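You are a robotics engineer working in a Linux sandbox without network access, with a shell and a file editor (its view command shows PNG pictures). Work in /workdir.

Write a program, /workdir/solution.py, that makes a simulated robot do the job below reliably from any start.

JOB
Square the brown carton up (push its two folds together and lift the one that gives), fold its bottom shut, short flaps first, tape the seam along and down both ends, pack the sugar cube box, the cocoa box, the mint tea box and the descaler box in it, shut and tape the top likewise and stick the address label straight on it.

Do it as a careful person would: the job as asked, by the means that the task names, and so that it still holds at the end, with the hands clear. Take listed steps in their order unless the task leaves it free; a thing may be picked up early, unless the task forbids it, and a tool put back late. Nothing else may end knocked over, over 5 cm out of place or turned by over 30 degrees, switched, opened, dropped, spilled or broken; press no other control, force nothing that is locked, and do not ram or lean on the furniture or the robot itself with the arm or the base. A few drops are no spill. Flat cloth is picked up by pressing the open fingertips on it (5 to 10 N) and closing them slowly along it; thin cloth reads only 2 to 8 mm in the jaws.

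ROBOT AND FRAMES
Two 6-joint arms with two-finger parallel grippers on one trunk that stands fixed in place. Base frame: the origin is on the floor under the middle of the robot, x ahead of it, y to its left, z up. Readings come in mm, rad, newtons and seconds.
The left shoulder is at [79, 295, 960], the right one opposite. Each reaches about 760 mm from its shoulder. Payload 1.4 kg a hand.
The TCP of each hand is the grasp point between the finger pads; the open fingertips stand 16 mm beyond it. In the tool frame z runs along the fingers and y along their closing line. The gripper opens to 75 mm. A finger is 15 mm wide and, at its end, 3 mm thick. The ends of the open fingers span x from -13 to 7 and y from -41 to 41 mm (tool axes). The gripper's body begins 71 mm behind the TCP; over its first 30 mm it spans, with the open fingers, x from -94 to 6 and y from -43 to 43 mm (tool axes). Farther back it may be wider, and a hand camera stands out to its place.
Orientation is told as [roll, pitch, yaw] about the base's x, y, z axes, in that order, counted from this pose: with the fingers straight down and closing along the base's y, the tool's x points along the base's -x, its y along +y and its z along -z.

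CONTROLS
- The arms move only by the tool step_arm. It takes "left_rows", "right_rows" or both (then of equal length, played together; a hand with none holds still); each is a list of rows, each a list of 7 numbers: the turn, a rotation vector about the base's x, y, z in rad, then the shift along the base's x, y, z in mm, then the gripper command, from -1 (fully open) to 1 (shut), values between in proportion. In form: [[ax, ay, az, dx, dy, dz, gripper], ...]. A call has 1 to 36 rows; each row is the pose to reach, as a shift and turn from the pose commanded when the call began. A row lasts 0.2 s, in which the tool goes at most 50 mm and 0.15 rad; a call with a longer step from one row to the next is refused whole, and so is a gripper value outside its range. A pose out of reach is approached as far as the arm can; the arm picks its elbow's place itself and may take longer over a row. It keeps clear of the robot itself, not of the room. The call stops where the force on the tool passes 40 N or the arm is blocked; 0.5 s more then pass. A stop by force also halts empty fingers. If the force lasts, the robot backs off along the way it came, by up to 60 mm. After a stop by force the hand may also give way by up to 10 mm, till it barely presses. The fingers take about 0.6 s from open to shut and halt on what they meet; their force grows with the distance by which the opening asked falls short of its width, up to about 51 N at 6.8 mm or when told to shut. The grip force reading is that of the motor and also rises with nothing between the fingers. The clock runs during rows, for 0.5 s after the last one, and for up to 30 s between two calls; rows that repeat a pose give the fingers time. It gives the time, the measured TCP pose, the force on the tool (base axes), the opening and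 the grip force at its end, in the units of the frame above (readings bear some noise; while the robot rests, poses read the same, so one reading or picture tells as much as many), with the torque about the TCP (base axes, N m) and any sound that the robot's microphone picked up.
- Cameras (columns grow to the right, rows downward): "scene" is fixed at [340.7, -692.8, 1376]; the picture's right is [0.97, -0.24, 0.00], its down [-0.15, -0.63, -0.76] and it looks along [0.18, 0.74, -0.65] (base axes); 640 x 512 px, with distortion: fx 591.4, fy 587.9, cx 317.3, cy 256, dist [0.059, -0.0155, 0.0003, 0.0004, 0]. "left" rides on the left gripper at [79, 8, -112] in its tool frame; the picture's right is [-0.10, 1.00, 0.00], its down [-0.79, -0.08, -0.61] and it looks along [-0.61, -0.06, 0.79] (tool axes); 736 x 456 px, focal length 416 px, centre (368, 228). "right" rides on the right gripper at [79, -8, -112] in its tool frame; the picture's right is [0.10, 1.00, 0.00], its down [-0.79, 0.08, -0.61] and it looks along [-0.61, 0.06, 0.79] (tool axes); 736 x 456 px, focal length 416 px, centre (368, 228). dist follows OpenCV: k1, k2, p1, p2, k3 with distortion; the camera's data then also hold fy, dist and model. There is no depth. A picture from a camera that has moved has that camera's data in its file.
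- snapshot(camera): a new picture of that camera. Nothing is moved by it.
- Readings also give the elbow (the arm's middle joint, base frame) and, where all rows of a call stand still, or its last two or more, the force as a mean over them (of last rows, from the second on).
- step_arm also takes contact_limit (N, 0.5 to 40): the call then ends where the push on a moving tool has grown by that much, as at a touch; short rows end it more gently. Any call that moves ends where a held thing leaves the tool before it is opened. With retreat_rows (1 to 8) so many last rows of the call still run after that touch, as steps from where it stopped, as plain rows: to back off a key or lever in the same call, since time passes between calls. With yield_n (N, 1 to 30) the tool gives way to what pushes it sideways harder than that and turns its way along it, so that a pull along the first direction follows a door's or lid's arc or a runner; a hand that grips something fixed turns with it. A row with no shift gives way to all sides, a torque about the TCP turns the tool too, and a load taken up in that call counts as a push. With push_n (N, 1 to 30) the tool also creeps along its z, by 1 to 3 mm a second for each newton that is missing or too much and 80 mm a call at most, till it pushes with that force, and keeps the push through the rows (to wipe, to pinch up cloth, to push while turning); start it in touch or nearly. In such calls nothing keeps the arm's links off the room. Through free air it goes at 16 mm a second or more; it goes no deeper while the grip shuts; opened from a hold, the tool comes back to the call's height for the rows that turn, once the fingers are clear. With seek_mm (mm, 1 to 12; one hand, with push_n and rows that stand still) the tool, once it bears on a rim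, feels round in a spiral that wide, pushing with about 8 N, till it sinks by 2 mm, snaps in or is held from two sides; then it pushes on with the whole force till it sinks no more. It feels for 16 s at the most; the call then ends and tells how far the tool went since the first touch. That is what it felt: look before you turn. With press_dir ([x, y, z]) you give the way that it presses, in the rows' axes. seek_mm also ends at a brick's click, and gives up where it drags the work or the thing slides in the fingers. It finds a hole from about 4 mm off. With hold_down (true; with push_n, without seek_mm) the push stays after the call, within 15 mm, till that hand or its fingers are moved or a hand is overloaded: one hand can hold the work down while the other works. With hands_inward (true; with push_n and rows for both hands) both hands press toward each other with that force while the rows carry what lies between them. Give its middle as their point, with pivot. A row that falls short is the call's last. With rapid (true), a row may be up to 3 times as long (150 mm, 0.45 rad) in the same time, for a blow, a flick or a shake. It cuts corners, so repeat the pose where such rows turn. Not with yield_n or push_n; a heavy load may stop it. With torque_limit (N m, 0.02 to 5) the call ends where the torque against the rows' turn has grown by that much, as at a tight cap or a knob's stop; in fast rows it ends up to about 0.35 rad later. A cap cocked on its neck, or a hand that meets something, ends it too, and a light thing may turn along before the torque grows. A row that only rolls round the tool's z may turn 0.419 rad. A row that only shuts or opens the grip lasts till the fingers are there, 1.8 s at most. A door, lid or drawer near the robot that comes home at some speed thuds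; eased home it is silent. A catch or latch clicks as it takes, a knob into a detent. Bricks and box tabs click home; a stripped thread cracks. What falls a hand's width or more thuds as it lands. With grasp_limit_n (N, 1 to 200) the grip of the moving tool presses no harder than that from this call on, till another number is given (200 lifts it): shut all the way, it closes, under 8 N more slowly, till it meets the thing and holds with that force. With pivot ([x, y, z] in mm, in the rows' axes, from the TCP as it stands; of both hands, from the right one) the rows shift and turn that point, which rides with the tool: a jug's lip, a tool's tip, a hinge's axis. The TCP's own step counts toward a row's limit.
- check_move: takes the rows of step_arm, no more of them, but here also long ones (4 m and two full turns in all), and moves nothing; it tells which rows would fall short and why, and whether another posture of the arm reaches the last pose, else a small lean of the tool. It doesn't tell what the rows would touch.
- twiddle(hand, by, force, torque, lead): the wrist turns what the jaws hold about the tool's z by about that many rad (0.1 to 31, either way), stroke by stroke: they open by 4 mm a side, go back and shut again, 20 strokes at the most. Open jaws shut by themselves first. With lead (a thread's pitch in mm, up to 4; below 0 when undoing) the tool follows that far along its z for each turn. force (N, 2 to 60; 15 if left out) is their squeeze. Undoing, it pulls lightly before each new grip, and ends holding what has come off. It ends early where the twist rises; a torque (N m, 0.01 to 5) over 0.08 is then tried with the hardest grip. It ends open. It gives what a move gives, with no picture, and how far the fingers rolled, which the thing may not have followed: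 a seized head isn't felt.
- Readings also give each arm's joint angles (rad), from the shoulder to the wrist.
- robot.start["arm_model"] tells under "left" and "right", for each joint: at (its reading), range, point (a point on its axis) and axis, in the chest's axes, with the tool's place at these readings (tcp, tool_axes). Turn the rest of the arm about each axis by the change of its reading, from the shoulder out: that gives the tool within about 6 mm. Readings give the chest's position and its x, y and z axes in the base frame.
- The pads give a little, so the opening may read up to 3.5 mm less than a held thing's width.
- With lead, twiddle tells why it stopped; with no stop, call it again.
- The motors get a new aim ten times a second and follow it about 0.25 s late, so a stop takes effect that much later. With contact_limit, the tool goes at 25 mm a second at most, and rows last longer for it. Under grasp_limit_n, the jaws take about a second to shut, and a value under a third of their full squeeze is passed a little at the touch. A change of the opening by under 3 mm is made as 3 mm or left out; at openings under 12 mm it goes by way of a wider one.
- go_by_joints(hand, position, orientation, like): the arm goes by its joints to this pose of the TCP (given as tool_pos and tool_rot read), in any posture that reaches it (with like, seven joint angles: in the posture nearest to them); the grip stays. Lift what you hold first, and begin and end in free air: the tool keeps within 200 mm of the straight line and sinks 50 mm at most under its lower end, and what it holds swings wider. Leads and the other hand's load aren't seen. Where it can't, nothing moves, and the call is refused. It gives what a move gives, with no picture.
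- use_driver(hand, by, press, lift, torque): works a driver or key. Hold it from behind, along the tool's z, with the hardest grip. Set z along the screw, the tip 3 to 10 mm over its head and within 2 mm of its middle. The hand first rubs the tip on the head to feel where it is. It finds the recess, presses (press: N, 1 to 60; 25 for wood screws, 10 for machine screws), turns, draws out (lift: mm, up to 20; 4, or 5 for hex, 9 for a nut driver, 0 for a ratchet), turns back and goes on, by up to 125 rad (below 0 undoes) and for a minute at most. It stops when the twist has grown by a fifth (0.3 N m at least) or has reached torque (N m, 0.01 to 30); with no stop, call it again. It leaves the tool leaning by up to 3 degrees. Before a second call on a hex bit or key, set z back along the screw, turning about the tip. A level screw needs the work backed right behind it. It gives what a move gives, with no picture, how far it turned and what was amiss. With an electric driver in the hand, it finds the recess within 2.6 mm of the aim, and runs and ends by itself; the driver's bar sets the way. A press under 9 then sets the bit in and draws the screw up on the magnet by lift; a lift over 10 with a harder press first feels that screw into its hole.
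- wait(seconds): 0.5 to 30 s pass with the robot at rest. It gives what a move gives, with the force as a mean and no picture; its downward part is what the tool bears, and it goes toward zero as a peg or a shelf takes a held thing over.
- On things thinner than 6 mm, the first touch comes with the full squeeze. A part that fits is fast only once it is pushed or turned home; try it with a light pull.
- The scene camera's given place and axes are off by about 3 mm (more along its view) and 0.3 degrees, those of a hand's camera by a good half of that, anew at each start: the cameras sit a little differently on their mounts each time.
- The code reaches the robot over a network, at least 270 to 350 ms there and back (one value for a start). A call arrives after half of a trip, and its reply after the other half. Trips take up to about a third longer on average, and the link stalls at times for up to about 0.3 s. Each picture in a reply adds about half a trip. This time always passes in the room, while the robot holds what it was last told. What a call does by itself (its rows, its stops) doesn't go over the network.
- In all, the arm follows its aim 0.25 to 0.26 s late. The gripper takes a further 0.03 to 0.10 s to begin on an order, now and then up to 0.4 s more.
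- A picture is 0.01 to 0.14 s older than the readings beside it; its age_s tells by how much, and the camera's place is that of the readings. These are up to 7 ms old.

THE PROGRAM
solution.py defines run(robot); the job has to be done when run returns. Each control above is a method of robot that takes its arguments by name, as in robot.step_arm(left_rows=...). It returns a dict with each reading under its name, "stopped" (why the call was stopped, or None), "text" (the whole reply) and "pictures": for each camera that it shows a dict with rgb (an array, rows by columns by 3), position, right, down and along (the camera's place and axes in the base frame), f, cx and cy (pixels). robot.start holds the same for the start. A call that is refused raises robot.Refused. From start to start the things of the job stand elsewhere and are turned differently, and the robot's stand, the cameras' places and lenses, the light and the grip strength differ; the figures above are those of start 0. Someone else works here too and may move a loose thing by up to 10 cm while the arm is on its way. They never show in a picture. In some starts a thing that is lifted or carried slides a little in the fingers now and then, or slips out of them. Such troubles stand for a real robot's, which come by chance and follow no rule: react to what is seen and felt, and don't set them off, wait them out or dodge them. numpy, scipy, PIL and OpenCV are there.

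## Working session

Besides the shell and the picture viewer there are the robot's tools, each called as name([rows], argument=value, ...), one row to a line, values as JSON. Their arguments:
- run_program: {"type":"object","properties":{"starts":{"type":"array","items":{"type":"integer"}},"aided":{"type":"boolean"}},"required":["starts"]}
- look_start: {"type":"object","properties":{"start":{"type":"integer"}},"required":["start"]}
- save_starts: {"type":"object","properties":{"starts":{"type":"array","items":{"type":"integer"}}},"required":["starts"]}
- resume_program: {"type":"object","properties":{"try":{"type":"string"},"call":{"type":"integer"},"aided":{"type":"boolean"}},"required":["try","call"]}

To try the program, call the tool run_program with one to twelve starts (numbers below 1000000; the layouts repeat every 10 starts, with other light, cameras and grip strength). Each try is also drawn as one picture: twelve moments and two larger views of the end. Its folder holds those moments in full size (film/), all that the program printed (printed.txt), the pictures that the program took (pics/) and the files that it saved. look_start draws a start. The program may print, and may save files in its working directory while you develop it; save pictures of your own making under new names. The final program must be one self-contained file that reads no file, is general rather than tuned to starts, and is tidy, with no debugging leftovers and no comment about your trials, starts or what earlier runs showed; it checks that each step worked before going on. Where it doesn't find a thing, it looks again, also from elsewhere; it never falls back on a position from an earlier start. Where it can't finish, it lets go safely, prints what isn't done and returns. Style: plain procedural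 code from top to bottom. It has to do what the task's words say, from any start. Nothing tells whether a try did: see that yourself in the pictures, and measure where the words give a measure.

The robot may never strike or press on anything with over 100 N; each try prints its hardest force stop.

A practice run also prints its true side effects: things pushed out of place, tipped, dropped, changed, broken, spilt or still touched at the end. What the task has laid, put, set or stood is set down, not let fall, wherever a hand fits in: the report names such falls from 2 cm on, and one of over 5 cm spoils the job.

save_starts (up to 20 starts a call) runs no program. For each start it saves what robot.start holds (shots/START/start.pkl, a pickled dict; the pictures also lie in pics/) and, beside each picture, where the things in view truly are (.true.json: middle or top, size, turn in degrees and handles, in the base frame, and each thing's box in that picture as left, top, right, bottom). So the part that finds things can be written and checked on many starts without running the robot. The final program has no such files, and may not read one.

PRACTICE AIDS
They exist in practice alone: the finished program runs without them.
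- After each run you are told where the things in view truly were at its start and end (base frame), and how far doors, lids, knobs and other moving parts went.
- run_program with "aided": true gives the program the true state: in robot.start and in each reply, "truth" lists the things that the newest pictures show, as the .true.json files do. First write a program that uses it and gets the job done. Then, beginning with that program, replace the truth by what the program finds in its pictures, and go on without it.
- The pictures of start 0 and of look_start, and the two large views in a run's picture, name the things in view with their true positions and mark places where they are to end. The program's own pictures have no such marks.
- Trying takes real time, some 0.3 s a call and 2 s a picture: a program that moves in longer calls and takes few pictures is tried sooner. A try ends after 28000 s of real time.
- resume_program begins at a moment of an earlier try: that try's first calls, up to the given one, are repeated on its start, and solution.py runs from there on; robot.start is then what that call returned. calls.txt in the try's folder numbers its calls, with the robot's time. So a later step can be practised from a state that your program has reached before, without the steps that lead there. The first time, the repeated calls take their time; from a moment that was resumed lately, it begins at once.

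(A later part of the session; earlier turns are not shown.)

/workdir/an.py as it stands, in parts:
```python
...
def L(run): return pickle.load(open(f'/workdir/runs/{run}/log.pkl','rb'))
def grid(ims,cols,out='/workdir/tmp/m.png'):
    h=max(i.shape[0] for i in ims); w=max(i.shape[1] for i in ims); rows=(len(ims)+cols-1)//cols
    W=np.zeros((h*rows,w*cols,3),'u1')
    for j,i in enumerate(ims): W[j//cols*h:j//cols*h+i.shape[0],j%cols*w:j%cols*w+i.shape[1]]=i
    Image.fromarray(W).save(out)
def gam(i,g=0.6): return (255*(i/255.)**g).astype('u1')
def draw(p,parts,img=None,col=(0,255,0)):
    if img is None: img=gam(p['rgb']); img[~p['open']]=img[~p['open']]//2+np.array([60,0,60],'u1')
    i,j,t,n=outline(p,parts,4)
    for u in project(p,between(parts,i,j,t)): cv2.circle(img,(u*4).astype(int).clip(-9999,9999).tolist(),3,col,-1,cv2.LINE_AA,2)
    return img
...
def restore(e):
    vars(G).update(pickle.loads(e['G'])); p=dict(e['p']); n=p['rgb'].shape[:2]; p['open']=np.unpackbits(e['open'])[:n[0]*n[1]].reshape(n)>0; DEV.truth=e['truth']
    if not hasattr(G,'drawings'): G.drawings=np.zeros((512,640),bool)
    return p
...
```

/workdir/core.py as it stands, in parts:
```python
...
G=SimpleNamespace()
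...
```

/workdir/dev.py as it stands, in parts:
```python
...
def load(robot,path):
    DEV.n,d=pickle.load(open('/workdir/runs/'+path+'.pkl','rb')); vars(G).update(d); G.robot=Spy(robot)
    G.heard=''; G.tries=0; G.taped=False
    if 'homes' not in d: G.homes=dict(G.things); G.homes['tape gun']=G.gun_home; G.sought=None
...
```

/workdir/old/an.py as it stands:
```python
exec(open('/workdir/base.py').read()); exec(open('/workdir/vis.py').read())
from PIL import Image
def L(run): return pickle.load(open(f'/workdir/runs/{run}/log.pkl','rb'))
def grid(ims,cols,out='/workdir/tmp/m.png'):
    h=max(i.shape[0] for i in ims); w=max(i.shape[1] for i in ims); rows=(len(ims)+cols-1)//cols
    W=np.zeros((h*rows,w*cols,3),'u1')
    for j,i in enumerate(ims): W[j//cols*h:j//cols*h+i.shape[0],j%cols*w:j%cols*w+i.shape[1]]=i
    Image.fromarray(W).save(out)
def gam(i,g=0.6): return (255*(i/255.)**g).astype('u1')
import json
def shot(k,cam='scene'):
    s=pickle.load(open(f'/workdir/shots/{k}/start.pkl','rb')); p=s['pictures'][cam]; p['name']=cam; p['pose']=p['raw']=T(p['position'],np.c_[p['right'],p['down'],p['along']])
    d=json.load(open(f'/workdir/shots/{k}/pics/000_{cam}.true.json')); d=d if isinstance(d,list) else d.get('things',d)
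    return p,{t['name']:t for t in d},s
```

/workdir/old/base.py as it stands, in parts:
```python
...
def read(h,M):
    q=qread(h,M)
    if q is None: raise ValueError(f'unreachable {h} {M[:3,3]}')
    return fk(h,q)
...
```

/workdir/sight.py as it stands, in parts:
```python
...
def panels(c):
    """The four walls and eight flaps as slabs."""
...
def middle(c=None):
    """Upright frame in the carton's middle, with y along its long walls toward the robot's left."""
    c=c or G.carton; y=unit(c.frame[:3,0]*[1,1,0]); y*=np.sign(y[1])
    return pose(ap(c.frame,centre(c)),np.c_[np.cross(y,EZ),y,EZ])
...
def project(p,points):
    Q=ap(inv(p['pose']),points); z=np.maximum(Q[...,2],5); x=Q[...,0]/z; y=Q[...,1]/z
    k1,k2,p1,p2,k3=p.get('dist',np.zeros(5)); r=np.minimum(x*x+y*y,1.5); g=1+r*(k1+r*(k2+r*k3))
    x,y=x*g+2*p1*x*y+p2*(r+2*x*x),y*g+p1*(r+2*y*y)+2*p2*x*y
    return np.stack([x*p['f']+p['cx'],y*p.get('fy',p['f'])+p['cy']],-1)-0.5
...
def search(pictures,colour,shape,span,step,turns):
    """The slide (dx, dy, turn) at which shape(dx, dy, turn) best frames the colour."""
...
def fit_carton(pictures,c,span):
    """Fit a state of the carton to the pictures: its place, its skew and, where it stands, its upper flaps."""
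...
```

```bash
cd /workdir; cat runs/103_start30/printed.txt; sed -n '520,526p;616,622p' runs/103_start30/calls.txt | cut -c1-200; awk '/^== 21/{f=1} f' runs/103_start30/dbg.txt | tr -s ' ' | cut -c1-250 | sed -n '176,215p'; ls runs/103_start30/film runs/103_start30/pics | tail -30 | tr '\n' ' '
```

```text
Could not tape the seam: a move was cut short (stopped in row 15 (left hand): the arm was blocked (hand on something outside); the commanded pose is now the measured one).
Could not tape the seam: a move was cut short (stopped in row 15 (left hand): the arm was blocked (hand on something outside); the commanded pose is now the measured one).
Could not tape the seam: a move was cut short (stopped in row 6 (right hand): the held thing left the tool; the commanded pose is now the measured one).
Could not tape the seam: a pose is out of reach of the right arm.
520 1409.9 s step_arm
521 1418.0 s step_arm
522 1423.9 s step_arm
523 1427.4 s step_arm
524 1431.8 s step_arm
525 1432.8 s go_by_joints
526 1434.7 s step_arm
616 1645.8 s step_arm
617 1647.1 s step_arm
618 1649.3 s step_arm
619 1651.2 s step_arm
620 1653.8 s step_arm
621 1654.8 s go_by_joints
622 1655.9 s step_arm
#613 t=1642 R [ 515.8 -508.2 781.5] e=[-3.1 0.3 -2.5] F=[-1.8 1.3 -1.5] w=49.8; ['stops so far: 2']
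#614 t=1643 R [ 519.6 -510.7 777.8] e=[ 0.9 -2.4 5.8] F=[-3.4 2. 2.1] w=49.8; ['stops so far: 2']
#615 t=1644 R [ 516.6 -507.1 768.7] e=[-2.2 1.3 -3.3] F=[ 1.3 -0.2 2. ] w=49.8; ['stops so far: 2']
#616 t=1646 R [ 517. -507.2 769.8] e=[-1.9 1.3 -2.2] F=[-6.8 3.8 1. ] w=49.8; ['stops so far: 2']
#617 t=1647 R [ 518. -507.9 770.2] e=[-0.8 0.6 -1.8] F=[ 1.4 -0.5 -0.5] w=49.8; ['stops so far: 2']
#618 t=1649 R [ 517.9 -507.9 768. ] e=[-0.9 0.6 -4. ] F=[-0.5 0.7 -0.1] w=21.7; ['stops so far: 2']
#619 t=1651 R [ 515.2 -504.5 805.6] e=[-3.7 4.1 -6.4] F=[-5.5 3.2 -6.5] w=21.7; ['stops so far: 2']
 route right 1 8 lack 0 
#620 t=1654 R [ 578.4 -461.5 862.9] e=[ -60.7 -236. -165.3] F=[ 1.2 -1.3 -0.7] w=0.0; ['stops so far: 2', 'stopped in row 6 (right hand): the held thing left the tool; the commanded pose is now the measured one']
TROUBLE a move was cut short (stopped in row 6 (right hand): the held thing left the tool; the commanded pose is now the measured one) [('tape', 1115), ('run_gun', 1092), ('travel', 301)]
#621 t=1655 R [ 578.4 -461.6 862.8] e=[-0.1 -0.2 -0.1] F=[-0.2 0.6 -0.7] w=0.0; ['stops so far: 2']
#622 t=1656 R [ 578.1 -462.7 862.8] e=[-0.3 -1. 0. ] F=[-0.5 -0.8 -0.2] w=0.0; ['stops so far: 2']
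#623 t=1658 R [ 562.1 -465.4 899.2] e=[-1.2 -0. -5.9] F=[-2.2 1.8 -3.4] w=0.0; ['stops so far: 2']
#624 t=1661 R [ 232.5 -531.9 1007.1] e=[ 0.4 -2.2 0.6] F=[ 2.1 -2.2 2.3] w=0.0; ['stops so far: 2']
 carton ['scene'] [ 0. -0.1] [0. 0.] seen 1.00 agree 0.99 doubt 0.3 cover 41599
 carton ['scene'] [ 0. -0.1] [0. 0.] seen 1.00 agree 0.99 doubt 0.3 cover 41599
 SEE carton [ 495. -118. 804.] 137 sk 90 [90 90 90 90 90 90 90 90]
 locate label ['scene'] [-0. -0. -0.] seen 1.00 agree 1.00 fill 0.94 doubt 0.6
 SEE label [661. 205. 825.] -18 err [ 5.2 -8.6 0. ] 0.3
 locate tape gun ['scene'] [27.3 9. 0.2] seen 0.61 agree 0.93 fill 0.99 doubt 0.5
 SEE tape gun [ 680. -354. 779.] 60 err [-5.3 -1.7 0. ] -0.3
#627 t=1666 R [ 481.7 -444.8 962.4] e=[-1.2 3. 1. ] F=[-6.7 2.2 -3.2] w=74.9; ['stops so far: 2']
 locate tape gun ['right'] [4.4 0.3 0. ] seen 0.97 agree 0.94 fill 0.98 doubt 0.2
 SEE tape gun [ 683. -353. 779.] 60 err [-2.4 -4.3 0. ] 0.2
TROUBLE a pose is out of reach of the right arm [('tape', 1115), ('take_gun', 1029), ('travel', 292)]
== END 08:45:39
520_scene.json 520_scene.png 522_right.json 522_right.png 535_scene.json 535_scene.png 546_scene.json 546_scene.png 582_scene.json 582_scene.png 583_scene.json 583_scene.png 585_right.json 585_right.png 598_scene.json 598_scene.png 609_scene.json 609_scene.png 647_scene.json 647_scene.png 648_scene.json 648_scene.png 650_right.json 650_right.png 667_scene.json 667_scene.png 668_scene.json 668_scene.png 670_right.json 670_right.png 
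```

View /workdir/runs/103_start30/film.png

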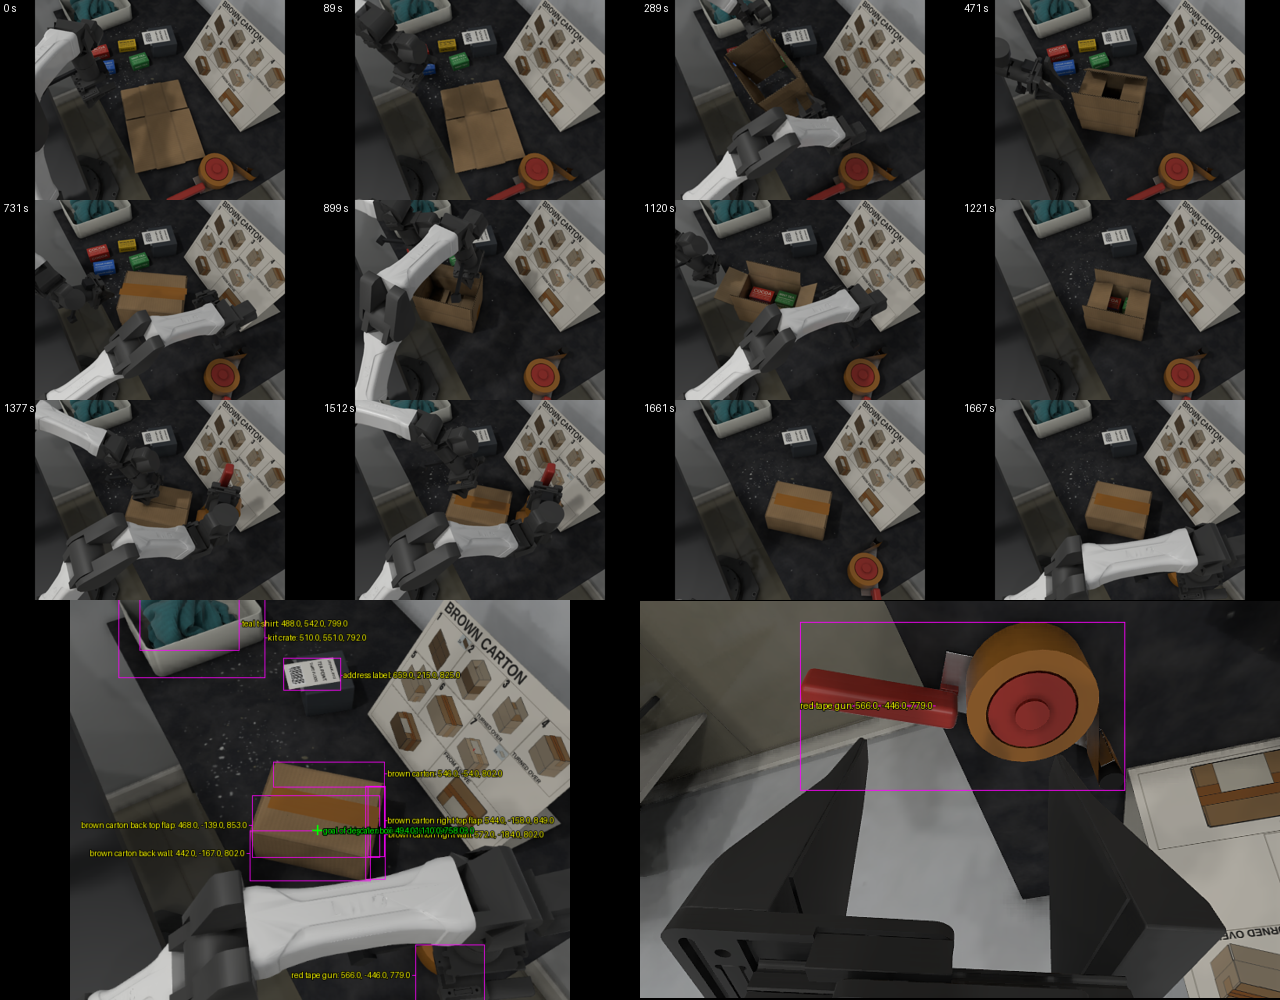

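```bash
cd /workdir; awk '/^== 9/{f=1} f' runs/103_start31/dbg.txt | tr -s ' ' | cut -c1-230 | grep -v '^#' | head -14; cat > t.py <<'E'
exec(open('an.py').read()); exec(open('steps.py').read())
E_=[e for e in L('103_start31') if e['stage']==9 and e['p']['name']=='scene']
print([e['n'] for e in E_])
e=E_[0]; p=restore(e); G.drawings=pickle.load(open('runs/103_start31/st_8.pkl','rb'))[1]['drawings']
fit=fit_carton([p],G.carton,130)
a=draw(p,panels(G.carton)); b=draw(p,panels(fit.carton),col=(255,0,0)); grid([a,b],2)
E
python3 t.py
```

```text
== 9 tape the seam 61s 08:31:03
 locate tape gun ['right'] [-0.2 -0. 0. ] seen 0.95 agree 0.97 fill 0.97 doubt 0.2
 SEE tape gun [ 643. -308. 779.] 52 err [-0.9 0.2 0. ] 0.5
 route right 2 64 lack 0 
 carton ['scene'] [0. 1.] [ 0.1 9. 0.8 1.8 -0. 0. ] seen 0.40 agree 1.00 doubt 0.7 cover 26364
 SEE carton [483. -85. 877.] 142 sk 97 [ 44 101 43 102 0 0 0 0] err [-10.2 4.8 0.8] 0.3 true sk 88 [ 43 101 43 99 0 0 0 0] tilt 0
TROUBLE the carton is not where it was [('tape', 1115), ('run_gun', 1092), ('confirm_carton', 613)]
 route right 2 38 lack 0 
 carton ['scene'] [-0. 0.1] [-0. -0. -0. 0.9 -0.4 0. ] seen 1.00 agree 1.00 doubt 0.3 cover 49271
 carton ['scene'] [-0. 0.4] [-0. -0.1] seen 1.00 agree 0.87 doubt 0.3 cover 48373
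 SEE carton [492. -92. 877.] 142 sk 88 [ 44 101 42 102 0 0 0 0]
 locate sugar cube box ['scene'] [ 0.1 -0.1 -0. ] seen 0.88 agree 0.97 fill 0.98 doubt 0.9
 SEE sugar cube box [404. 212. 768.] -25 err [ 2.6 -4.8 0. ] 0.2
 locate mint tea box ['scene'] [-0. 0. 0.] seen 1.00 agree 1.00 fill 0.96 doubt 0.9
[277, 291, 292, 307, 323, 324, 339, 355, 356, 373]
  carton ['scene'] [0. 1.] [ 0.1  9.   0.8  1.8 -0.   0. ] seen 0.40 agree 1.00 doubt 0.7 cover 26364
```

View /workdir/tmp/m.png

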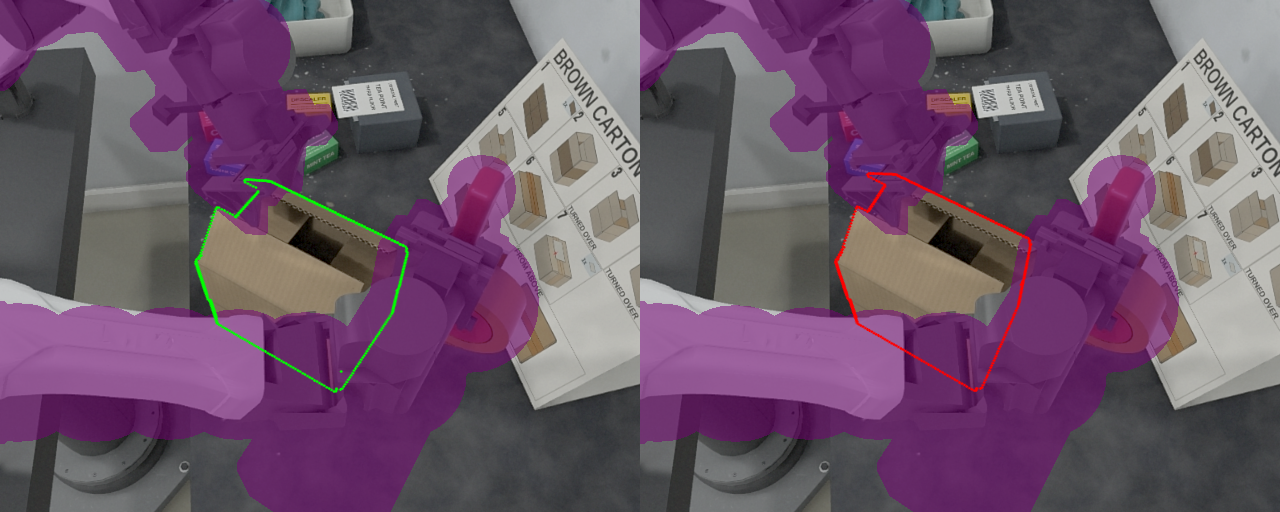

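```bash
cd /workdir; for s in 32 35; do echo == $s; awk '/^== 9/{f=1} /TROUBLE/{if(f) exit} f' runs/103_start$s/dbg.txt | tr -s ' ' | cut -c1-200 | awk '/straddle/{f=1} f' | grep -v -e '^ route' -e '^ carton' | sed -e 's/w=21.7; //' ; done
```

```text
== 32
 straddle [-1. 49.6 46.6]
 SEE carton [ 472. -104. 877.] 140 sk 87 [90 90 90 90 0 0 0 0] err [ 1.1 -0.7 0.8] 0.1 true sk 87 [ 91 99 90 101 0 0 0 0] tilt 0
#231 t=613 R [ 600.3 -199.2 1072.7] e=[ 1.1 2.7 -0.3] F=[ 7.1 -1. -3.9] w=21.8; 
#232 t=614 R [ 599.2 -200.4 1073. ] e=[ 0. 1.4 -0. ] F=[ 4.6 -0.9 -4.5] w=21.8; 
#233 t=618 R [ 592.4 -195.8 1068.7] e=[ 25.8 -25.3 20. ] F=[ 6.1 -3.6 -3.7] w=21.8; ['heard: rip']
 touch [-116.5 2.3]
#234 t=621 R [ 593.5 -195.7 1100.3] e=[ 26.4 -25.4 14.1] F=[ 4.3 -4.3 -6.6] w=21.8; ['heard: rip, rip']
 corner [-115.3 34.3] 6
#235 t=623 R [ 591.3 -197.1 1103.6] e=[ 19. -21.7 9.1] F=[ 5.3 -3.9 -4.2] w=21.8; 
 corner [-117.3 36.9] 6
#236 t=624 R [ 591.9 -196.7 1106.2] e=[ 18. -20. 8.9] F=[ 0.4 -1.1 -5.9] w=21.8; 
 corner [-117.8 39.5] 6
#237 t=626 R [ 592.6 -196.7 1109.5] e=[ 18.3 -19.8 9.6] F=[ 0.3 -2.1 -5.9] w=21.8; 
 corner [-118.2 42.8] 6
#238 t=627 R [ 592.1 -196.4 1111. ] e=[ 17.5 -19.2 7.7] F=[ 0.8 -2.2 -5.8] w=21.8; 
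 corner [-117.5 44.3] 10
#239 t=628 R [ 589.5 -192. 1123.7] e=[ 15.3 -15.2 14.9] F=[ 7.9 -1.7 -2.9] w=21.8; 
 corner [-112.6 57. ] 6
#240 t=629 R [ 573. -176.6 1127. ] e=[ 3.8 -3.2 21.2] F=[ 2.4 0. -2.2] w=21.8; ['heard: rip']
 corner [-78.5 62.9] 6
#241 t=635 R [ 510.6 -127. 1128.4] e=[ 8.4 1.5 65. ] F=[ 3.3 -1.4 3.9] w=21.8; ['heard: rip']
#242 t=639 L [424.5 -61.3 981.3] e=[0.8 3. 1.9] F=[-5.3 6.5 -4.3] w=34.4; 
#243 t=643 L [541.8 38.6 989.4] e=[3.6 0.5 7.9] F=[-11. -0.5 -3.2] w=0.0; 
#244 t=651 R [ 376.8 -15.6 1105.8] e=[ 84.5 -63.7 80.3] F=[1.7 0.3 4.9] w=21.8; 
#245 t=657 R [ 296.2 48.7 1068.2] e=[ 3.7 1.2 40.9] F=[ 1.1 -3.2 1.2] w=21.8; ['heard: snap, rip']
#246 t=660 L [522. -67.8 950.4] e=[1.9 1.8 7.8] F=[ 3.7 -0.7 1.8] w=0.0; 
#247 t=662 L [520.4 -70.5 942.8] e=[ 0.4 -1. 0.1] F=[0.8 0.7 1.4] w=0.0; 
#248 t=665 L [518.9 -70.8 933.6] e=[ 23.5 -27.2 88.5] F=[-3.5 1.6 14. ] w=0.0; 
 corner [92.8 59.7] 6
#249 t=667 R [ 291.5 56.3 1067.3] e=[ 4.4 0.9 29.1] F=[ 0.2 -4. -0.6] w=21.8; 
 corner [99.6 59.6] 6
#250 t=668 R [ 283. 62.3 1067.7] e=[ 0.9 2.5 28.9] F=[-0.8 -3.3 -1.2] w=21.8; 
 corner [110.2 59.7] 6
#251 t=669 R [ 275. 68.7 1051.5] e=[ 1. 2. 10.8] F=[ 0.4 -3.1 -3.5] w=21.8; 
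 corner [125.5 38.5] 6
#252 t=674 R [ 278. 65.6 1011.7] e=[-15.2 17.1 10. ] F=[-2.5 2.4 -0.2] w=21.8; ['heard: rip']
 down 114.77262505001903 5.362665016375757 [' rip rip, rip rip', ' rip snap, rip', ' rip']
#253 t=677 R [ 292.1 55.2 1029.5] e=[-12.1 13.1 3.8] F=[-2.4 2.4 -7.8] w=21.8; 
#254 t=679 R [ 305.7 44.3 1044.8] e=[-13.1 14.4 4. ] F=[-3.2 3.4 -6.3] w=21.8; 
#255 t=681 R [ 319.5 32.3 1057.6] e=[-13.2 13.9 3.6] F=[-1.8 1.7 -7.3] w=21.8; ['heard: snap']
#256 t=683 R [ 307.7 41.6 1057.8] e=[-1. 0.5 2.8] F=[-0.8 -1.3 -5.7] w=21.8; 
#257 t=686 L [517.9 -71.1 952.7] e=[ -2.3 -1.5 -11.1] F=[-3.5 1.7 -3. ] w=0.0; 
#258 t=692 L [ 242.9 525.5 1007.2] e=[ 2.5 4.9 -3.2] F=[1.8 1.6 0.8] w=0.0; 
#259 t=694 R [ 316.7 35.3 1154.7] e=[-0.9 1.6 1.7] F=[ 1.5 0.3 -4.9] w=21.8; 
#260 t=709 R [ 409.1 -359.8 988.5] e=[-61.6 63.5 171.6] F=[-1.7 1.4 -5.7] w=21.8; 
#261 t=712 R [ 475.3 -424.7 821.2] e=[ 2.1 -0.1 4.2] F=[-0.2 0.1 -2.2] w=21.8; 
#262 t=713 R [ 472.4 -423.5 793.8] e=[-0.9 1.2 1.8] F=[-1.7 -0.3 -2.2] w=21.8; 
#263 t=714 R [ 471. -423. 790.5] e=[-2.4 1.7 -1.5] F=[-4.5 1. -3.5] w=21.8; 
#264 t=716 R [ 473.2 -424. 791.6] e=[-0.2 0.8 -0.4] F=[-4.8 1.2 -3.7] w=21.8; 
#265 t=717 R [ 481.7 -423.9 783.1] e=[8.8 0.9 8.1] F=[-0.4 -0.6 -0.8] w=21.8; 
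#266 t=719 R [ 482.9 -424.4 777. ] e=[10.1 0.4 4.9] F=[-1.2 -0.5 3.2] w=21.8; 
#267 t=721 R [ 481.5 -423.8 775.8] e=[8.6 1. 3.8] F=[-1. -0.3 1.7] w=49.9; 
#268 t=723 R [ 476.1 -420.3 838.5] e=[ 2.7 4.6 -3.6] F=[ 3.8 -1.5 -2.7] w=49.9; 
#269 t=727 R [ 239.3 -533.1 1005.5] e=[-0.1 -1.7 0.3] F=[ 1.9 -1. 1.6] w=49.9; 
 SEE carton [ 471. -108. 877.] 142 sk 87 [90 90 90 90 0 0 0 0]
 seam [1. 1. 0.8 0. 0. 0. 0. 0. 0. 0. 0. 0.8 1. ]
== 35
 straddle [ 1.5 52.1 38.1]
#236 t=617 R [ 621.6 -178.2 1069.9] e=[ 1.3 3.7 -3.1] F=[ 7.5 -0.1 -3.5] w=21.8; 
#237 t=618 R [ 620.2 -182.6 1071.4] e=[ 0.2 -0.9 -1.6] F=[ 6.3 0. -2.5] w=21.8; 
#238 t=620 R [ 620. -180.8 1073. ] e=[-0. 0.9 -0. ] F=[ 4.1 -0.2 -4.9] w=21.8; 
#239 t=624 R [ 611.8 -175. 1072.3] e=[ 24.8 -25. 22.4] F=[ 5.3 -3.8 -3.5] w=21.8; ['heard: rip']
 touch [-116.7 5.4]
#240 t=627 R [ 611.9 -175.2 1098.7] e=[ 24.5 -25.3 11.1] F=[ 4.2 -4.2 -7.5] w=21.8; ['heard: rip']
 corner [-112.9 32.7] 6
#241 t=628 R [ 608.8 -174.5 1104. ] e=[ 18.1 -20.9 10.2] F=[ 8.1 -3.4 -4.1] w=21.8; 
 corner [-113.5 37.2] 6
#242 t=630 R [ 609. -174.7 1104.9] e=[ 17.8 -20.8 6.4] F=[ 1.8 -2.7 -8. ] w=21.8; ['heard: rip']
 corner [-113.6 38.1] 10
#243 t=631 R [ 609.4 -174.8 1109.8] e=[ 18.1 -20.7 6.3] F=[ 3.7 -3.2 -6.6] w=21.8; 
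 corner [-113.8 43.1] 6
#244 t=632 R [ 609.6 -174.8 1110.9] e=[ 18.2 -20.7 6.3] F=[ 3.1 -2.2 -7.1] w=21.8; 
 corner [-114.3 44.2] 10
#245 t=633 R [ 609.5 -174.8 1116.3] e=[ 17.6 -20.4 6.6] F=[ 4. -2. -7.] w=21.8; 
 corner [-114. 49.6] 6
#246 t=634 R [ 609.8 -174.8 1118.6] e=[ 18.1 -20.5 7.3] F=[ 2.6 -1.6 -6.6] w=21.8; 
 corner [-113.8 52. ] 10
#247 t=636 R [ 597.6 -161.7 1127. ] e=[ 5.7 -7.1 9.1] F=[ 1.8 -1. -6.3] w=21.8; ['heard: rip']
 corner [-84. 63.2] 6
#248 t=642 R [ 528.5 -108.8 1128.1] e=[ 5.8 0.9 64.6] F=[ 4.6 -0.5 3.5] w=21.8; ['heard: rip, rip, rip']
#249 t=645 L [443.6 -46.3 982.3] e=[1.5 0.8 3.1] F=[ 1.1 -0.2 -2.5] w=33.9; 
#250 t=651 L [556.4 58.4 991.6] e=[ 1.1 1.2 10.1] F=[-10.7 1.5 -3.1] w=0.0; 
#251 t=659 R [ 397.4 -2.4 1105.3] e=[ 88.4 -64.5 83.1] F=[2.2 1. 5.5] w=21.8; 
#252 t=665 R [ 312.3 61.4 1067.6] e=[ 3.1 -0.2 43.6] F=[-0.1 -2.4 -2.2] w=21.8; ['heard: snap, rip']
#253 t=669 L [540.4 -49.8 953.3] e=[ 1.4 1. 10.7] F=[0.7 0.6 1.8] w=0.0; 
#254 t=670 L [538.5 -51.4 943.2] e=[-0.5 -0.6 0.5] F=[ 3.3 -0.1 2.1] w=0.0; 
#255 t=674 L [536.7 -48.7 925.5] e=[ 18.3 -21.8 79.5] F=[-2.2 0.3 11.9] w=0.0; 
 corner [90. 60.9] 6
#256 t=675 R [ 308.4 65. 1069.1] e=[ 2.8 -3. 32.7] F=[ 0.7 -3.6 -1.7] w=21.8; 
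 corner [95.2 61.5] 6
#257 t=676 R [ 304.6 69.6 1067.5] e=[ 2.9 -1.7 29.9] F=[ 0.2 -4.3 -0.5] w=21.8; 
 corner [100.1 61. ] 6
#258 t=677 R [ 299.7 73.2 1067.7] e=[ 1.7 -1.2 30.1] F=[-0.8 -4.1 -1.3] w=21.8; 
 corner [106.2 61.1] 6
#259 t=678 R [ 294.6 77.9 1067.8] e=[ 1.2 -0.4 29.4] F=[-0.8 -4.2 -1.7] w=21.8; 
 corner [113.3 61. ] 6
#260 t=680 R [ 287.5 84.4 1053.5] e=[-0.5 1.5 14.1] F=[-0.6 -1.6 -4.3] w=21.8; 
 corner [127.1 42.4] 6
#261 t=682 R [ 287.8 83.7 1043.9] e=[-12.5 10.9 8.6] F=[-1.1 1.7 -1.4] w=21.8; 
 corner [121.2 38.6] 6
#262 t=685 R [ 293.7 79.2 1012.8] e=[-17.2 16.8 11.1] F=[-4.6 3.4 -0.7] w=21.8; ['heard: rip']
 down 112.37678519036675 9.046909647411326 [' rip rip rip rip', ' rip, rip, rip snap, rip', ' rip']
#263 t=688 R [ 308.1 67.8 1032.8] e=[-15.4 12.9 2.8] F=[-3.2 2.4 -7.8] w=21.8; 
#264 t=690 R [ 323.3 56. 1048.2] e=[-15.1 12.9 3.1] F=[-1.4 2.7 -7.9] w=21.8; 
#265 t=693 R [ 336.5 45.5 1061.2] e=[-16. 13.6 3. ] F=[-3.6 2.3 -6.6] w=21.8; ['heard: snap']
#266 t=695 R [ 325.1 53.6 1062.9] e=[-2.3 -1.1 4.2] F=[-0.5 -3.5 -3.7] w=21.8; 
#267 t=698 L [538.5 -51. 956.1] e=[-0.6 -0.1 -7.8] F=[ 8.4 -2.6 -1.4] w=0.0; 
#268 t=703 L [244.9 523.7 997.6] e=[ 0.8 -0.1 -1.6] F=[2.1 2.7 1.9] w=0.0; 
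#269 t=706 R [ 333.2 47.2 1159.6] e=[-3.3 -0.2 2.9] F=[-1. -0.4 -6.6] w=21.8; 
#270 t=718 R [ 477.2 -445.3 907.4] e=[ -9.7 110. 91.2] F=[-8.3 4.9 -6.2] w=21.8; 
#271 t=721 R [ 494. -556.3 823.9] e=[0.8 0.9 6.9] F=[-4.6 3.5 -4.8] w=21.8; 
#272 t=722 R [ 494.8 -557.3 799.5] e=[ 1.7 -0.1 7.5] F=[ 0.8 0.6 -1.8] w=21.8; 
#273 t=723 R [ 492.4 -555.6 791.4] e=[-1. 1.8 -0.6] F=[-3.1 2.3 -2.8] w=21.8; 
#274 t=725 R [ 492.6 -557. 791.2] e=[-0.8 0.3 -0.8] F=[-4.4 4.4 -3.5] w=21.8; 
#275 t=726 R [ 499.2 -559.9 782.9] e=[ 6.3 -2.6 7.9] F=[-0.5 0.2 -0.8] w=21.8; 
#276 t=728 R [ 498.4 -560.4 775.3] e=[ 5.4 -3.2 3.3] F=[-1.5 1. 2.2] w=21.8; 
#277 t=730 R [ 493.5 -559.6 769.8] e=[ 0.3 -2.3 -2.2] F=[-0.2 0.1 1.5] w=49.9; 
#278 t=731 R [ 491.2 -555.7 832. ] e=[ -2.5 1.9 -10. ] F=[-2.1 1.4 -2.8] w=49.9; 
#279 t=735 R [ 237.3 -529.4 1001. ] e=[ 1.3 -1.8 -1.3] F=[ 0.1 -0.4 0.8] w=49.9; 
 SEE carton [488. -93. 877.] 146 sk 87 [90 90 90 90 0 0 0 0]
 seam [1. 1. 1. 1. 1. 0.2 0. 0. 0. 0.1 0.9 1. 1. ]
```

```bash
cd /workdir; cat > tp.py <<'E'
import sys,re,glob
for d in sorted(glob.glob(sys.argv[1])):
    on=0; out=[]
    for l in open(d+'/dbg.txt'):
        l=' '.join(l.split())
        if l.startswith('straddle'): on=1; out=[d[-11:],l[9:]]; cs=[]; after=0
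        if not on: continue
        if l.startswith('SEE carton') and 'true sk' in l and len(out)==2: out.append(l.split('true sk')[1].split('tilt')[0])
        if l.startswith('touch'): out.append(l)
        if l.startswith('corner'): cs.append(l); after=0
        elif l[0]=='#':
            after+=1
            if cs and after in(1,4,5) and ' R ' in l[:16] and on==1:
                m=re.search(r'R \[([^\]]*)\].*F=\[([^\]]*)\]',l); h=l.split('heard:')[1].split("'")[0] if 'heard' in l else ''
                if after==1: last=f"{cs[-1][7:]} z{m.group(1).split()[2]} F{m.group(2).split()[2]}{h}"
                else:
                    if after==4: out.append(last)
                    out.append(f"|z{m.group(1).split()[2]}{h}")
                    if after==5: on=2
        if l.startswith('seam'): out.append(l.replace('1. ','1').replace(' ','')); print(*out); on=0
E
python3 tp.py 'runs/103*'; python3 tp.py 'runs/09[0-9]*'
```

```text
103_start30 [-3.1 48.1 42.9] touch [-113.3 3.4] [-84. 64.] 6 z1129.3 F3.4 rip, rip, rip |z1104.9 rip, rip, rip |z1069. rip, rip, rip seam[1111111111111.]
103_start32 [-1. 49.6 46.6]  87 [ 91 99 90 101 0 0 0 0]  touch [-116.5 2.3] [-78.5 62.9] 6 z1128.4 F3.9 rip |z1105.8 |z1068.2 snap, rip seam[110.80.0.0.0.0.0.0.0.0.81]
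103_start32 [-0.5 61.8 47.7]  87 [ 90 99 90 101 0 0 0 0]  touch [-116.1 5.2] [-90.8 62.9] 6 z1128.4 F4.1 rip, rip, rip |z1105.5 rip, rip, rip |z1068.4 rip, rip, rip seam[1111111111111.]
103_start33 [-3.6 48.9 43.6] touch [-115.1 4. ] [-89.8 60.4] 6 z1123.8 F5.3 rip, rip, rip |z1102.6 rip, rip |z1067. rip, rip, rip seam[1111111111111.]
103_start33 [ 0.4 48.4 42.2] touch [-114.4 7. ] [-83.2 57.8] 6 z1049.6 F4.2 rip, rip, rip |z1027.9 rip, rip, rip |z994.4 rip, rip seam[1111111111111.]
103_start35 [ 1.5 52.1 38.1] touch [-116.7 5.4] [-84. 63.2] 6 z1128.1 F3.5 rip, rip, rip |z1105.3 |z1067.6 snap, rip seam[111110.20.0.0.0.10.911]
103_start35 [-0.5 66.2 38. ] touch [-116.3 5.1] [-73.8 66.5] 6 z1130.7 F3.9 rip, rip, rip |z1108.6 rip, rip, rip |z1071. rip, rip, rip seam[1111111111111.]
103_start36 [-2.6 48.7 45. ] touch [-117.6 7.1] [-93.4 60.4] 6 z1127. F2.1 rip, rip, rip |z1105.6 rip, rip, rip |z1069. rip, rip, rip seam[1111111111111.]
103_start36 [-1.6 51. 46. ] touch [-117.2 4.9] [-92.4 62.1] 6 z1054.3 F-1.4 rip, rip, rip |z1030.7 rip, rip |z997.6 rip, rip, rip seam[1111111111111.]
103_start39 [ 0.7 47. 44.9] touch [-115.3 4.6] [-81. 60.1] 6 z1125.3 F3.8 rip, rip, rip |z1105. rip, rip, rip |z1068. rip, rip, rip seam[1111111111111.]
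103_start39 [ 1.6 49.8 44.8] touch [-116.8 7.5] [-91.6 61.3] 6 z1054. F2.9 rip, rip, rip |z1029.8 rip, rip, rip |z995.6 rip, rip, rip, rip seam[1111111111111.]
096_start23 [-1.9 49.2 42.8] touch [-111.8 4.2] [-86.6 61.8] 6 z1124.5 F4.9 rip, rip, rip |z1103.1 rip, rip |z1066.3 rip, rip, rip seam[np.float64(1.0),np.float64(1.0),np.float64(1.0),np.float64(1.0),np.float64(1.0),np.float64(1.0),np.float64(1.0),np.float64(1.0),np.float64(1.0),np.float64(1.0),np.float64(1.0),np.float64(1.0),np.float64(1.0)]
096_start23 [ 2. 51. 41.5] touch [-112.1 4.9] [-86.9 60.9] 6 z1052.4 F4.3 rip, rip |z1029.5 rip, rip, rip |z995.8 rip, rip, rip seam[np.float64(1.0),np.float64(1.0),np.float64(1.0),np.float64(1.0),np.float64(1.0),np.float64(1.0),np.float64(1.0),np.float64(1.0),np.float64(1.0),np.float64(1.0),np.float64(1.0),np.float64(1.0),np.float64(1.0)]
096_start27 [ 2. 65.5 41.8] touch [-114.5 4.6] [-91.1 57.9] 6 z1120.7 F4.6 snap, rip |z1096.2 snap, rip, rip, rip |z1061.8 rip, rip, rip seam[np.float64(1.0),np.float64(1.0),np.float64(1.0),np.float64(1.0),np.float64(1.0),np.float64(1.0),np.float64(1.0),np.float64(1.0),np.float64(1.0),np.float64(1.0),np.float64(1.0),np.float64(1.0),np.float64(1.0)]
096_start27 [ 3.2 63.9 42.2] touch [-113.7 6.2] [-74. 58.7] 6 z1121.5 F3.7 rip, rip, rip, rip |z1098.2 rip, rip, rip |z1063.9 rip, rip, rip seam[np.float64(1.0),np.float64(1.0),np.float64(1.0),np.float64(1.0),np.float64(1.0),np.float64(1.0),np.float64(1.0),np.float64(1.0),np.float64(1.0),np.float64(1.0),np.float64(1.0),np.float64(1.0),np.float64(1.0)]
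```

```bash
cd /workdir; cat > t.py <<'E'
exec(open('an.py').read()); exec(open('steps.py').read())
ims=[]
for s in (32,35):
    E_=[e for e in L(f'103_start{s}') if e['stage']==9 and e['p']['name']=='scene']
    print([e['n'] for e in E_])
    for e in (E_[1],E_[2]):
        p=restore(e); u=project(p,middle()[:3,3]).astype(int); ims.append(cv2.resize(gam(p['rgb'])[max(0,u[1]-130):u[1]+90,u[0]-150:u[0]+150],None,fx=2,fy=2,interpolation=cv2.INTER_CUBIC))
grid(ims,2)
E
python3 t.py
```

```text
[219, 230, 270, 271, 272, 273, 287, 298, 341, 342]
[226, 235, 280, 281, 282, 283, 286, 296, 313, 322, 369, 370]
```

View /workdir/tmp/m.png

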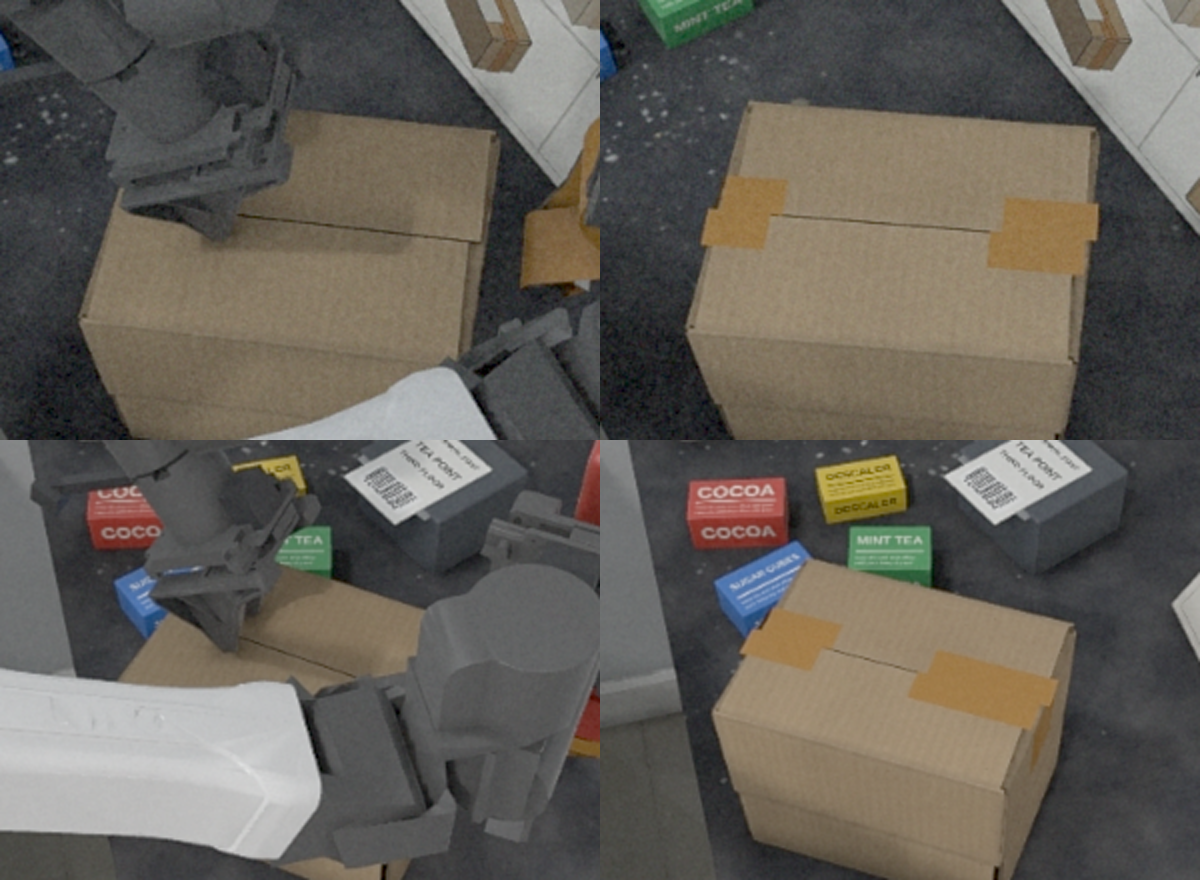

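```bash
cd /workdir; awk '/^== 11/{f=1} f' runs/103_start32/dbg.txt | tr -s ' ' | cut -c1-210 | grep -v -e '^ route' -e '^ locate' -e 'rated 1.00' | awk '/^== 12/{g=1} g||/SEE carton/' | head -62
```

```text
 SEE carton [481. -24. 828.] 90 sk 87 [90 90 90 90 0 0 0 0] err [ 1.3 -0.6 -0.4] -0.0 true sk 87 [90 98 90 99 0 0 0 0] tilt 0
 SEE carton [501. -53. 828.] 124 sk 87 [90 90 90 90 0 0 0 0]
 SEE carton [501. -53. 828.] 124 sk 87 [90 90 90 90 0 0 0 0] err [ 1.5 -0.1 -0.4] 0.2 true sk 87 [90 98 90 99 0 0 1 0] tilt 0
 SEE carton [419. -37. 804.] 119 sk 88 [90 90 90 90 -1 1 1 0]
== 12 splay the short top flaps 94s 08:37:24
#402 t=1082 L [372.5 39.3 967.8] e=[-4.7 0.4 2.3] F=[-3.3 2. -1.2] w=0.0; 
#403 t=1086 R [ 449.2 -118. 965.2] e=[-3.6 -4.3 -0.3] F=[ 0.2 -0.1 0. ] w=0.0; 
 carton ['scene'] [-0. 0.4] [-0.2 -0.2 -1.7 0. 0. -0.1] seen 0.60 agree 0.92 doubt 0.4 cover 19747
 SEE carton [419. -37. 804.] 118 sk 87 [90 90 90 90 -1 1 -1 0] err [ 0.8 -2.2 1.5] 0.0 true sk 87 [90 98 90 98 -1 0 1 0] tilt 0
#405 t=1089 L [378. 38.7 965.5] e=[ 0.9 -0.1 -0. ] F=[-3.8 4.3 -1.5] w=0.0; R [ 455.6 -113.2 965. ] e=[ 3. 0.5 -0.3] F=[-4.2 -3.4 -1.6] w=0.0; 
#406 t=1090 R [ 454.4 -112.3 965.3] e=[ 1.8 1.4 -0.1] F=[ 1.1 0.5 -0.9] w=0.0; 
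#407 t=1092 R [ 450.9 -114.1 964.7] e=[-1.9 -0.5 -0.8] F=[-1.5 -1.4 -2. ] w=0.0; 
#408 t=1094 L [372.6 49.1 923.5] e=[ 1.1 0. -6.1] F=[ 3.3 -3.7 1.8] w=0.0; R [ 458.5 -121.4 930.4] e=[-0. 2.8 1. ] F=[-0.5 1. -0.4] w=0.0; 
#409 t=1100 L [337.5 102.6 828.8] e=[-3.2 -2.8 -4.4] F=[-1.9 2.1 0.5] w=0.0; R [ 493.9 -187.5 869. ] e=[ 3.4 8.7 10.5] F=[-1. 0.1 1.4] w=0.0; 
#410 t=1106 
#411 t=1109 L [345.8 96.9 924. ] e=[ 0.3 0.5 -2.6] F=[-4.2 2.6 -2.1] w=0.0; R [ 474.5 -151.1 931.3] e=[ 0.2 1.9 -1.6] F=[-0.8 -0.4 -2.3] w=0.0; 
#412 t=1114 L [ 238.1 522.8 1010.1] e=[-2.3 2.2 -0.3] F=[ 1.7 1.6 -0.4] w=0.0; 
#413 t=1119 R [ 238.3 -533.8 1008.9] e=[-1.1 -2.4 3.6] F=[ 1.8 -2.7 2. ] w=0.0; 
 carton ['scene'] [-45.2 96.2] [-1.1 -0.9 -0.8 0.3 62.4 12.5] seen 1.00 agree 0.83 doubt 0.3 cover 56116
 SEE carton [374. 58. 804.] 118 sk 87 [ 90 90 90 90 0 -40 0 -10] err [ 0.6 -2.4 1.4] -0.2 true sk 87 [ 90 90 90 90 0 -40 0 -10] tilt 0
TROUBLE a short flap still stands up [('splay', 971)]
 carton ['scene'] [ 0.3 -0.4] [ 0.1 0.2 0. 0. -0.2 0.5] seen 1.00 agree 0.87 doubt 0.3 cover 59575
 carton ['scene'] [-44.9 95.9] [-0.9 -0.8 -0.8 0.2 62.2 12.7] seen 1.00 agree 0.84 doubt 0.3 cover 59686
 SEE carton [374. 58. 804.] 118 sk 87 [ 90 90 90 90 0 -40 0 -10] err [ 0.8 -2.5 1.4] -0.1 true sk 87 [ 90 90 90 90 0 -40 0 -10] tilt 0
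 SEE descaler box [486. 341. 765.] -1 err [ 0.9 -3. 0. ] -0.9
 SEE label [614. 267. 825.] 0 err [ 0.4 -2. 0. ] 0.3
 SEE cocoa box [361. 341. 770.] 0 err [ 1.2 -3.3 0. ] -0.3
 SEE mint tea box [486. 241. 770.] 0 err [ 0.6 -2.6 0. ] 0.5
 best of rated 0.99 @4 drag.<locals>.<lambda>
#417 t=1133 R [316.2 6.8 971.7] e=[0.1 2.7 1.2] F=[ 0.6 -0.3 -0.1] w=50.6; 
 carton ['scene'] [-0.3 0.5] [ 0.1 -0.4 -0.1 -0.4 0. -1.1] seen 0.78 agree 0.88 doubt 0.3 cover 34274
 SEE carton [374. 58. 804.] 118 sk 87 [ 90 90 90 90 -1 -41 0 -10] err [ 0.8 -2.7 1.4] 0.1 true sk 87 [ 90 98 90 90 -1 -41 1 -10] tilt 0
#419 t=1136 R [313.2 13.3 951.6] e=[-0.1 4. 0.1] F=[-0.5 -1.5 -0.1] w=50.6; 
#420 t=1137 R [313.9 8.2 942.5] e=[ 0.5 -1.3 -9. ] F=[-0.4 0.6 -1.5] w=50.6; 
#421 t=1138 R [312.8 9. 951.6] e=[-0.4 -0.2 0.2] F=[ 0.4 1.3 -0.9] w=50.6; 
#422 t=1140 R [305.7 21.4 909.7] e=[-0.5 -0.8 6.1] F=[1.3 0.1 1.6] w=50.6; 
#423 t=1142 R [304.3 20.4 900.1] e=[-2.1 -2.1 -3.7] F=[ 0.2 -0.2 0.1] w=50.6; 
#424 t=1143 R [306.4 24.3 903. ] e=[ 0.1 2. -0.7] F=[-0.5 -0.5 -1.6] w=50.6; 
#425 t=1144 R [305.6 22.7 903.2] e=[-0.8 0.3 -0.5] F=[1.2 1. 0.6] w=50.6; 
#426 t=1146 R [305.3 23.1 903.5] e=[-1. 0.8 -0.2] F=[3.4 3.6 0.7] w=2.5; 
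#427 t=1152 R [359.7 -75.6 903.1] e=[ 1.1 3.2 -0.3] F=[4.4 3.9 0.3] w=2.5; 
#428 t=1153 R [358.7 -74.1 903.8] e=[1.3 1.9 0.2] F=[1. 0.3 1.2] w=2.5; 
#429 t=1155 R [358.5 -74.5 903.4] e=[ 1.1 1.5 -0.3] F=[3. 2.1 0. ] w=29.5; 
#430 t=1157 R [367.3 -93.1 969.7] e=[ 0.3 1.2 -0.8] F=[ 0.2 -1. -2.9] w=29.5; 
#431 t=1163 R [ 239.4 -532. 1006.7] e=[ 0.2 -0.7 1.5] F=[ 2.1 -1.1 1.9] w=29.5; 
 carton ['scene'] [-1.1 0.6] [ 0.2 0.2 -0.6 -0.3 0.1 0.6] seen 1.00 agree 0.99 doubt 0.3 cover 64636
 SEE carton [424. -39. 804.] 118 sk 87 [ 90 90 90 90 -1 -39 -1 -10]
#433 t=1169 L [377. 51.7 964.3] e=[ 1.9 0.1 -4.3] F=[-3.7 2.6 -1.3] w=0.0; 
#434 t=1173 R [ 489.1 -174.3 960.5] e=[-0.7 2.8 3.9] F=[-6.5 -1.8 -2.6] w=0.0; 
 carton ['scene'] [-0.2 0.9] [-0.1 -0.6 -0. 1.4 -0.4 -0.3] seen 0.29 agree 0.88 doubt 1.3 cover 5116
 SEE carton [424. -39. 804.] 118 sk 87 [ 90 90 90 90 1 -40 -1 -10] err [ 0.6 -1.5 1.4] -0.1 true sk 87 [ 90 98 90 98 -1 -41 0 -10] tilt 0
#436 t=1175 L [376.4 51.1 968.6] e=[ 1.4 -0.4 -0. ] F=[-1. 0.8 -1.8] w=0.0; R [ 490. -178.3 954.5] e=[ 0.2 -1.5 -2.2] F=[1.5 0.4 1.6] w=0.0; 
#437 t=1176 R [ 488.9 -177.1 956.1] e=[-0.8 -0.3 -0.6] F=[-4.6 -0.8 -1.5] w=0.0; 
#438 t=1178 L [370.7 55.7 926.7] e=[-1.7 -0.8 -4.6] F=[ 6.8 -5.4 0.4] w=0.0; R [ 484.6 -165. 920.1] e=[ 1.3 0.1 -1. ] F=[1.1 1.5 2. ] w=0.0; 
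#439 t=1184 L [346.4 100.9 829.6] e=[-0.3 -2.6 -3.5] F=[ 4.9 -1.6 -0.3] w=0.0; R [ 497.3 -200.4 860.5] e=[ 3. -1.8 2. ] F=[-3.4 -0.9 1.5] w=0.0; 
#440 t=1190 
#441 t=1194 L [352.5 91.7 927.2] e=[ 0.6 -3.1 0.6] F=[-4.9 3.5 -1.9] w=0.0; R [ 480.8 -158.3 935.6] e=[ 2.5 -2.5 2.8] F=[-2.4 -0.4 -1.8] w=0.0; 
#442 t=1198 L [ 241.3 523. 1015.8] e=[1. 2.6 5.5] F=[0.9 1.8 0.6] w=0.0; 
#443 t=1204 R [ 236.2 -530.5 1004.3] e=[-3.1 0.8 -0.9] F=[ 0.6 -0.1 3.1] w=0.0; 
 carton ['scene'] [-42.7 79.7] [-1.1 -0.4 0.1 -0. 62.4 12.8] seen 1.00 agree 0.90 doubt 0.3 cover 56845
 SEE carton [381. 40. 804.] 117 sk 87 [ 90 90 90 90 -1 -40 -1 -10] err [ 0.3 -2.2 1.7] -0.1 true sk 87 [ 90 90 90 90 -1 -40 -1 -10] tilt 0
TROUBLE a short flap still stands up [('splay', 971)]
```

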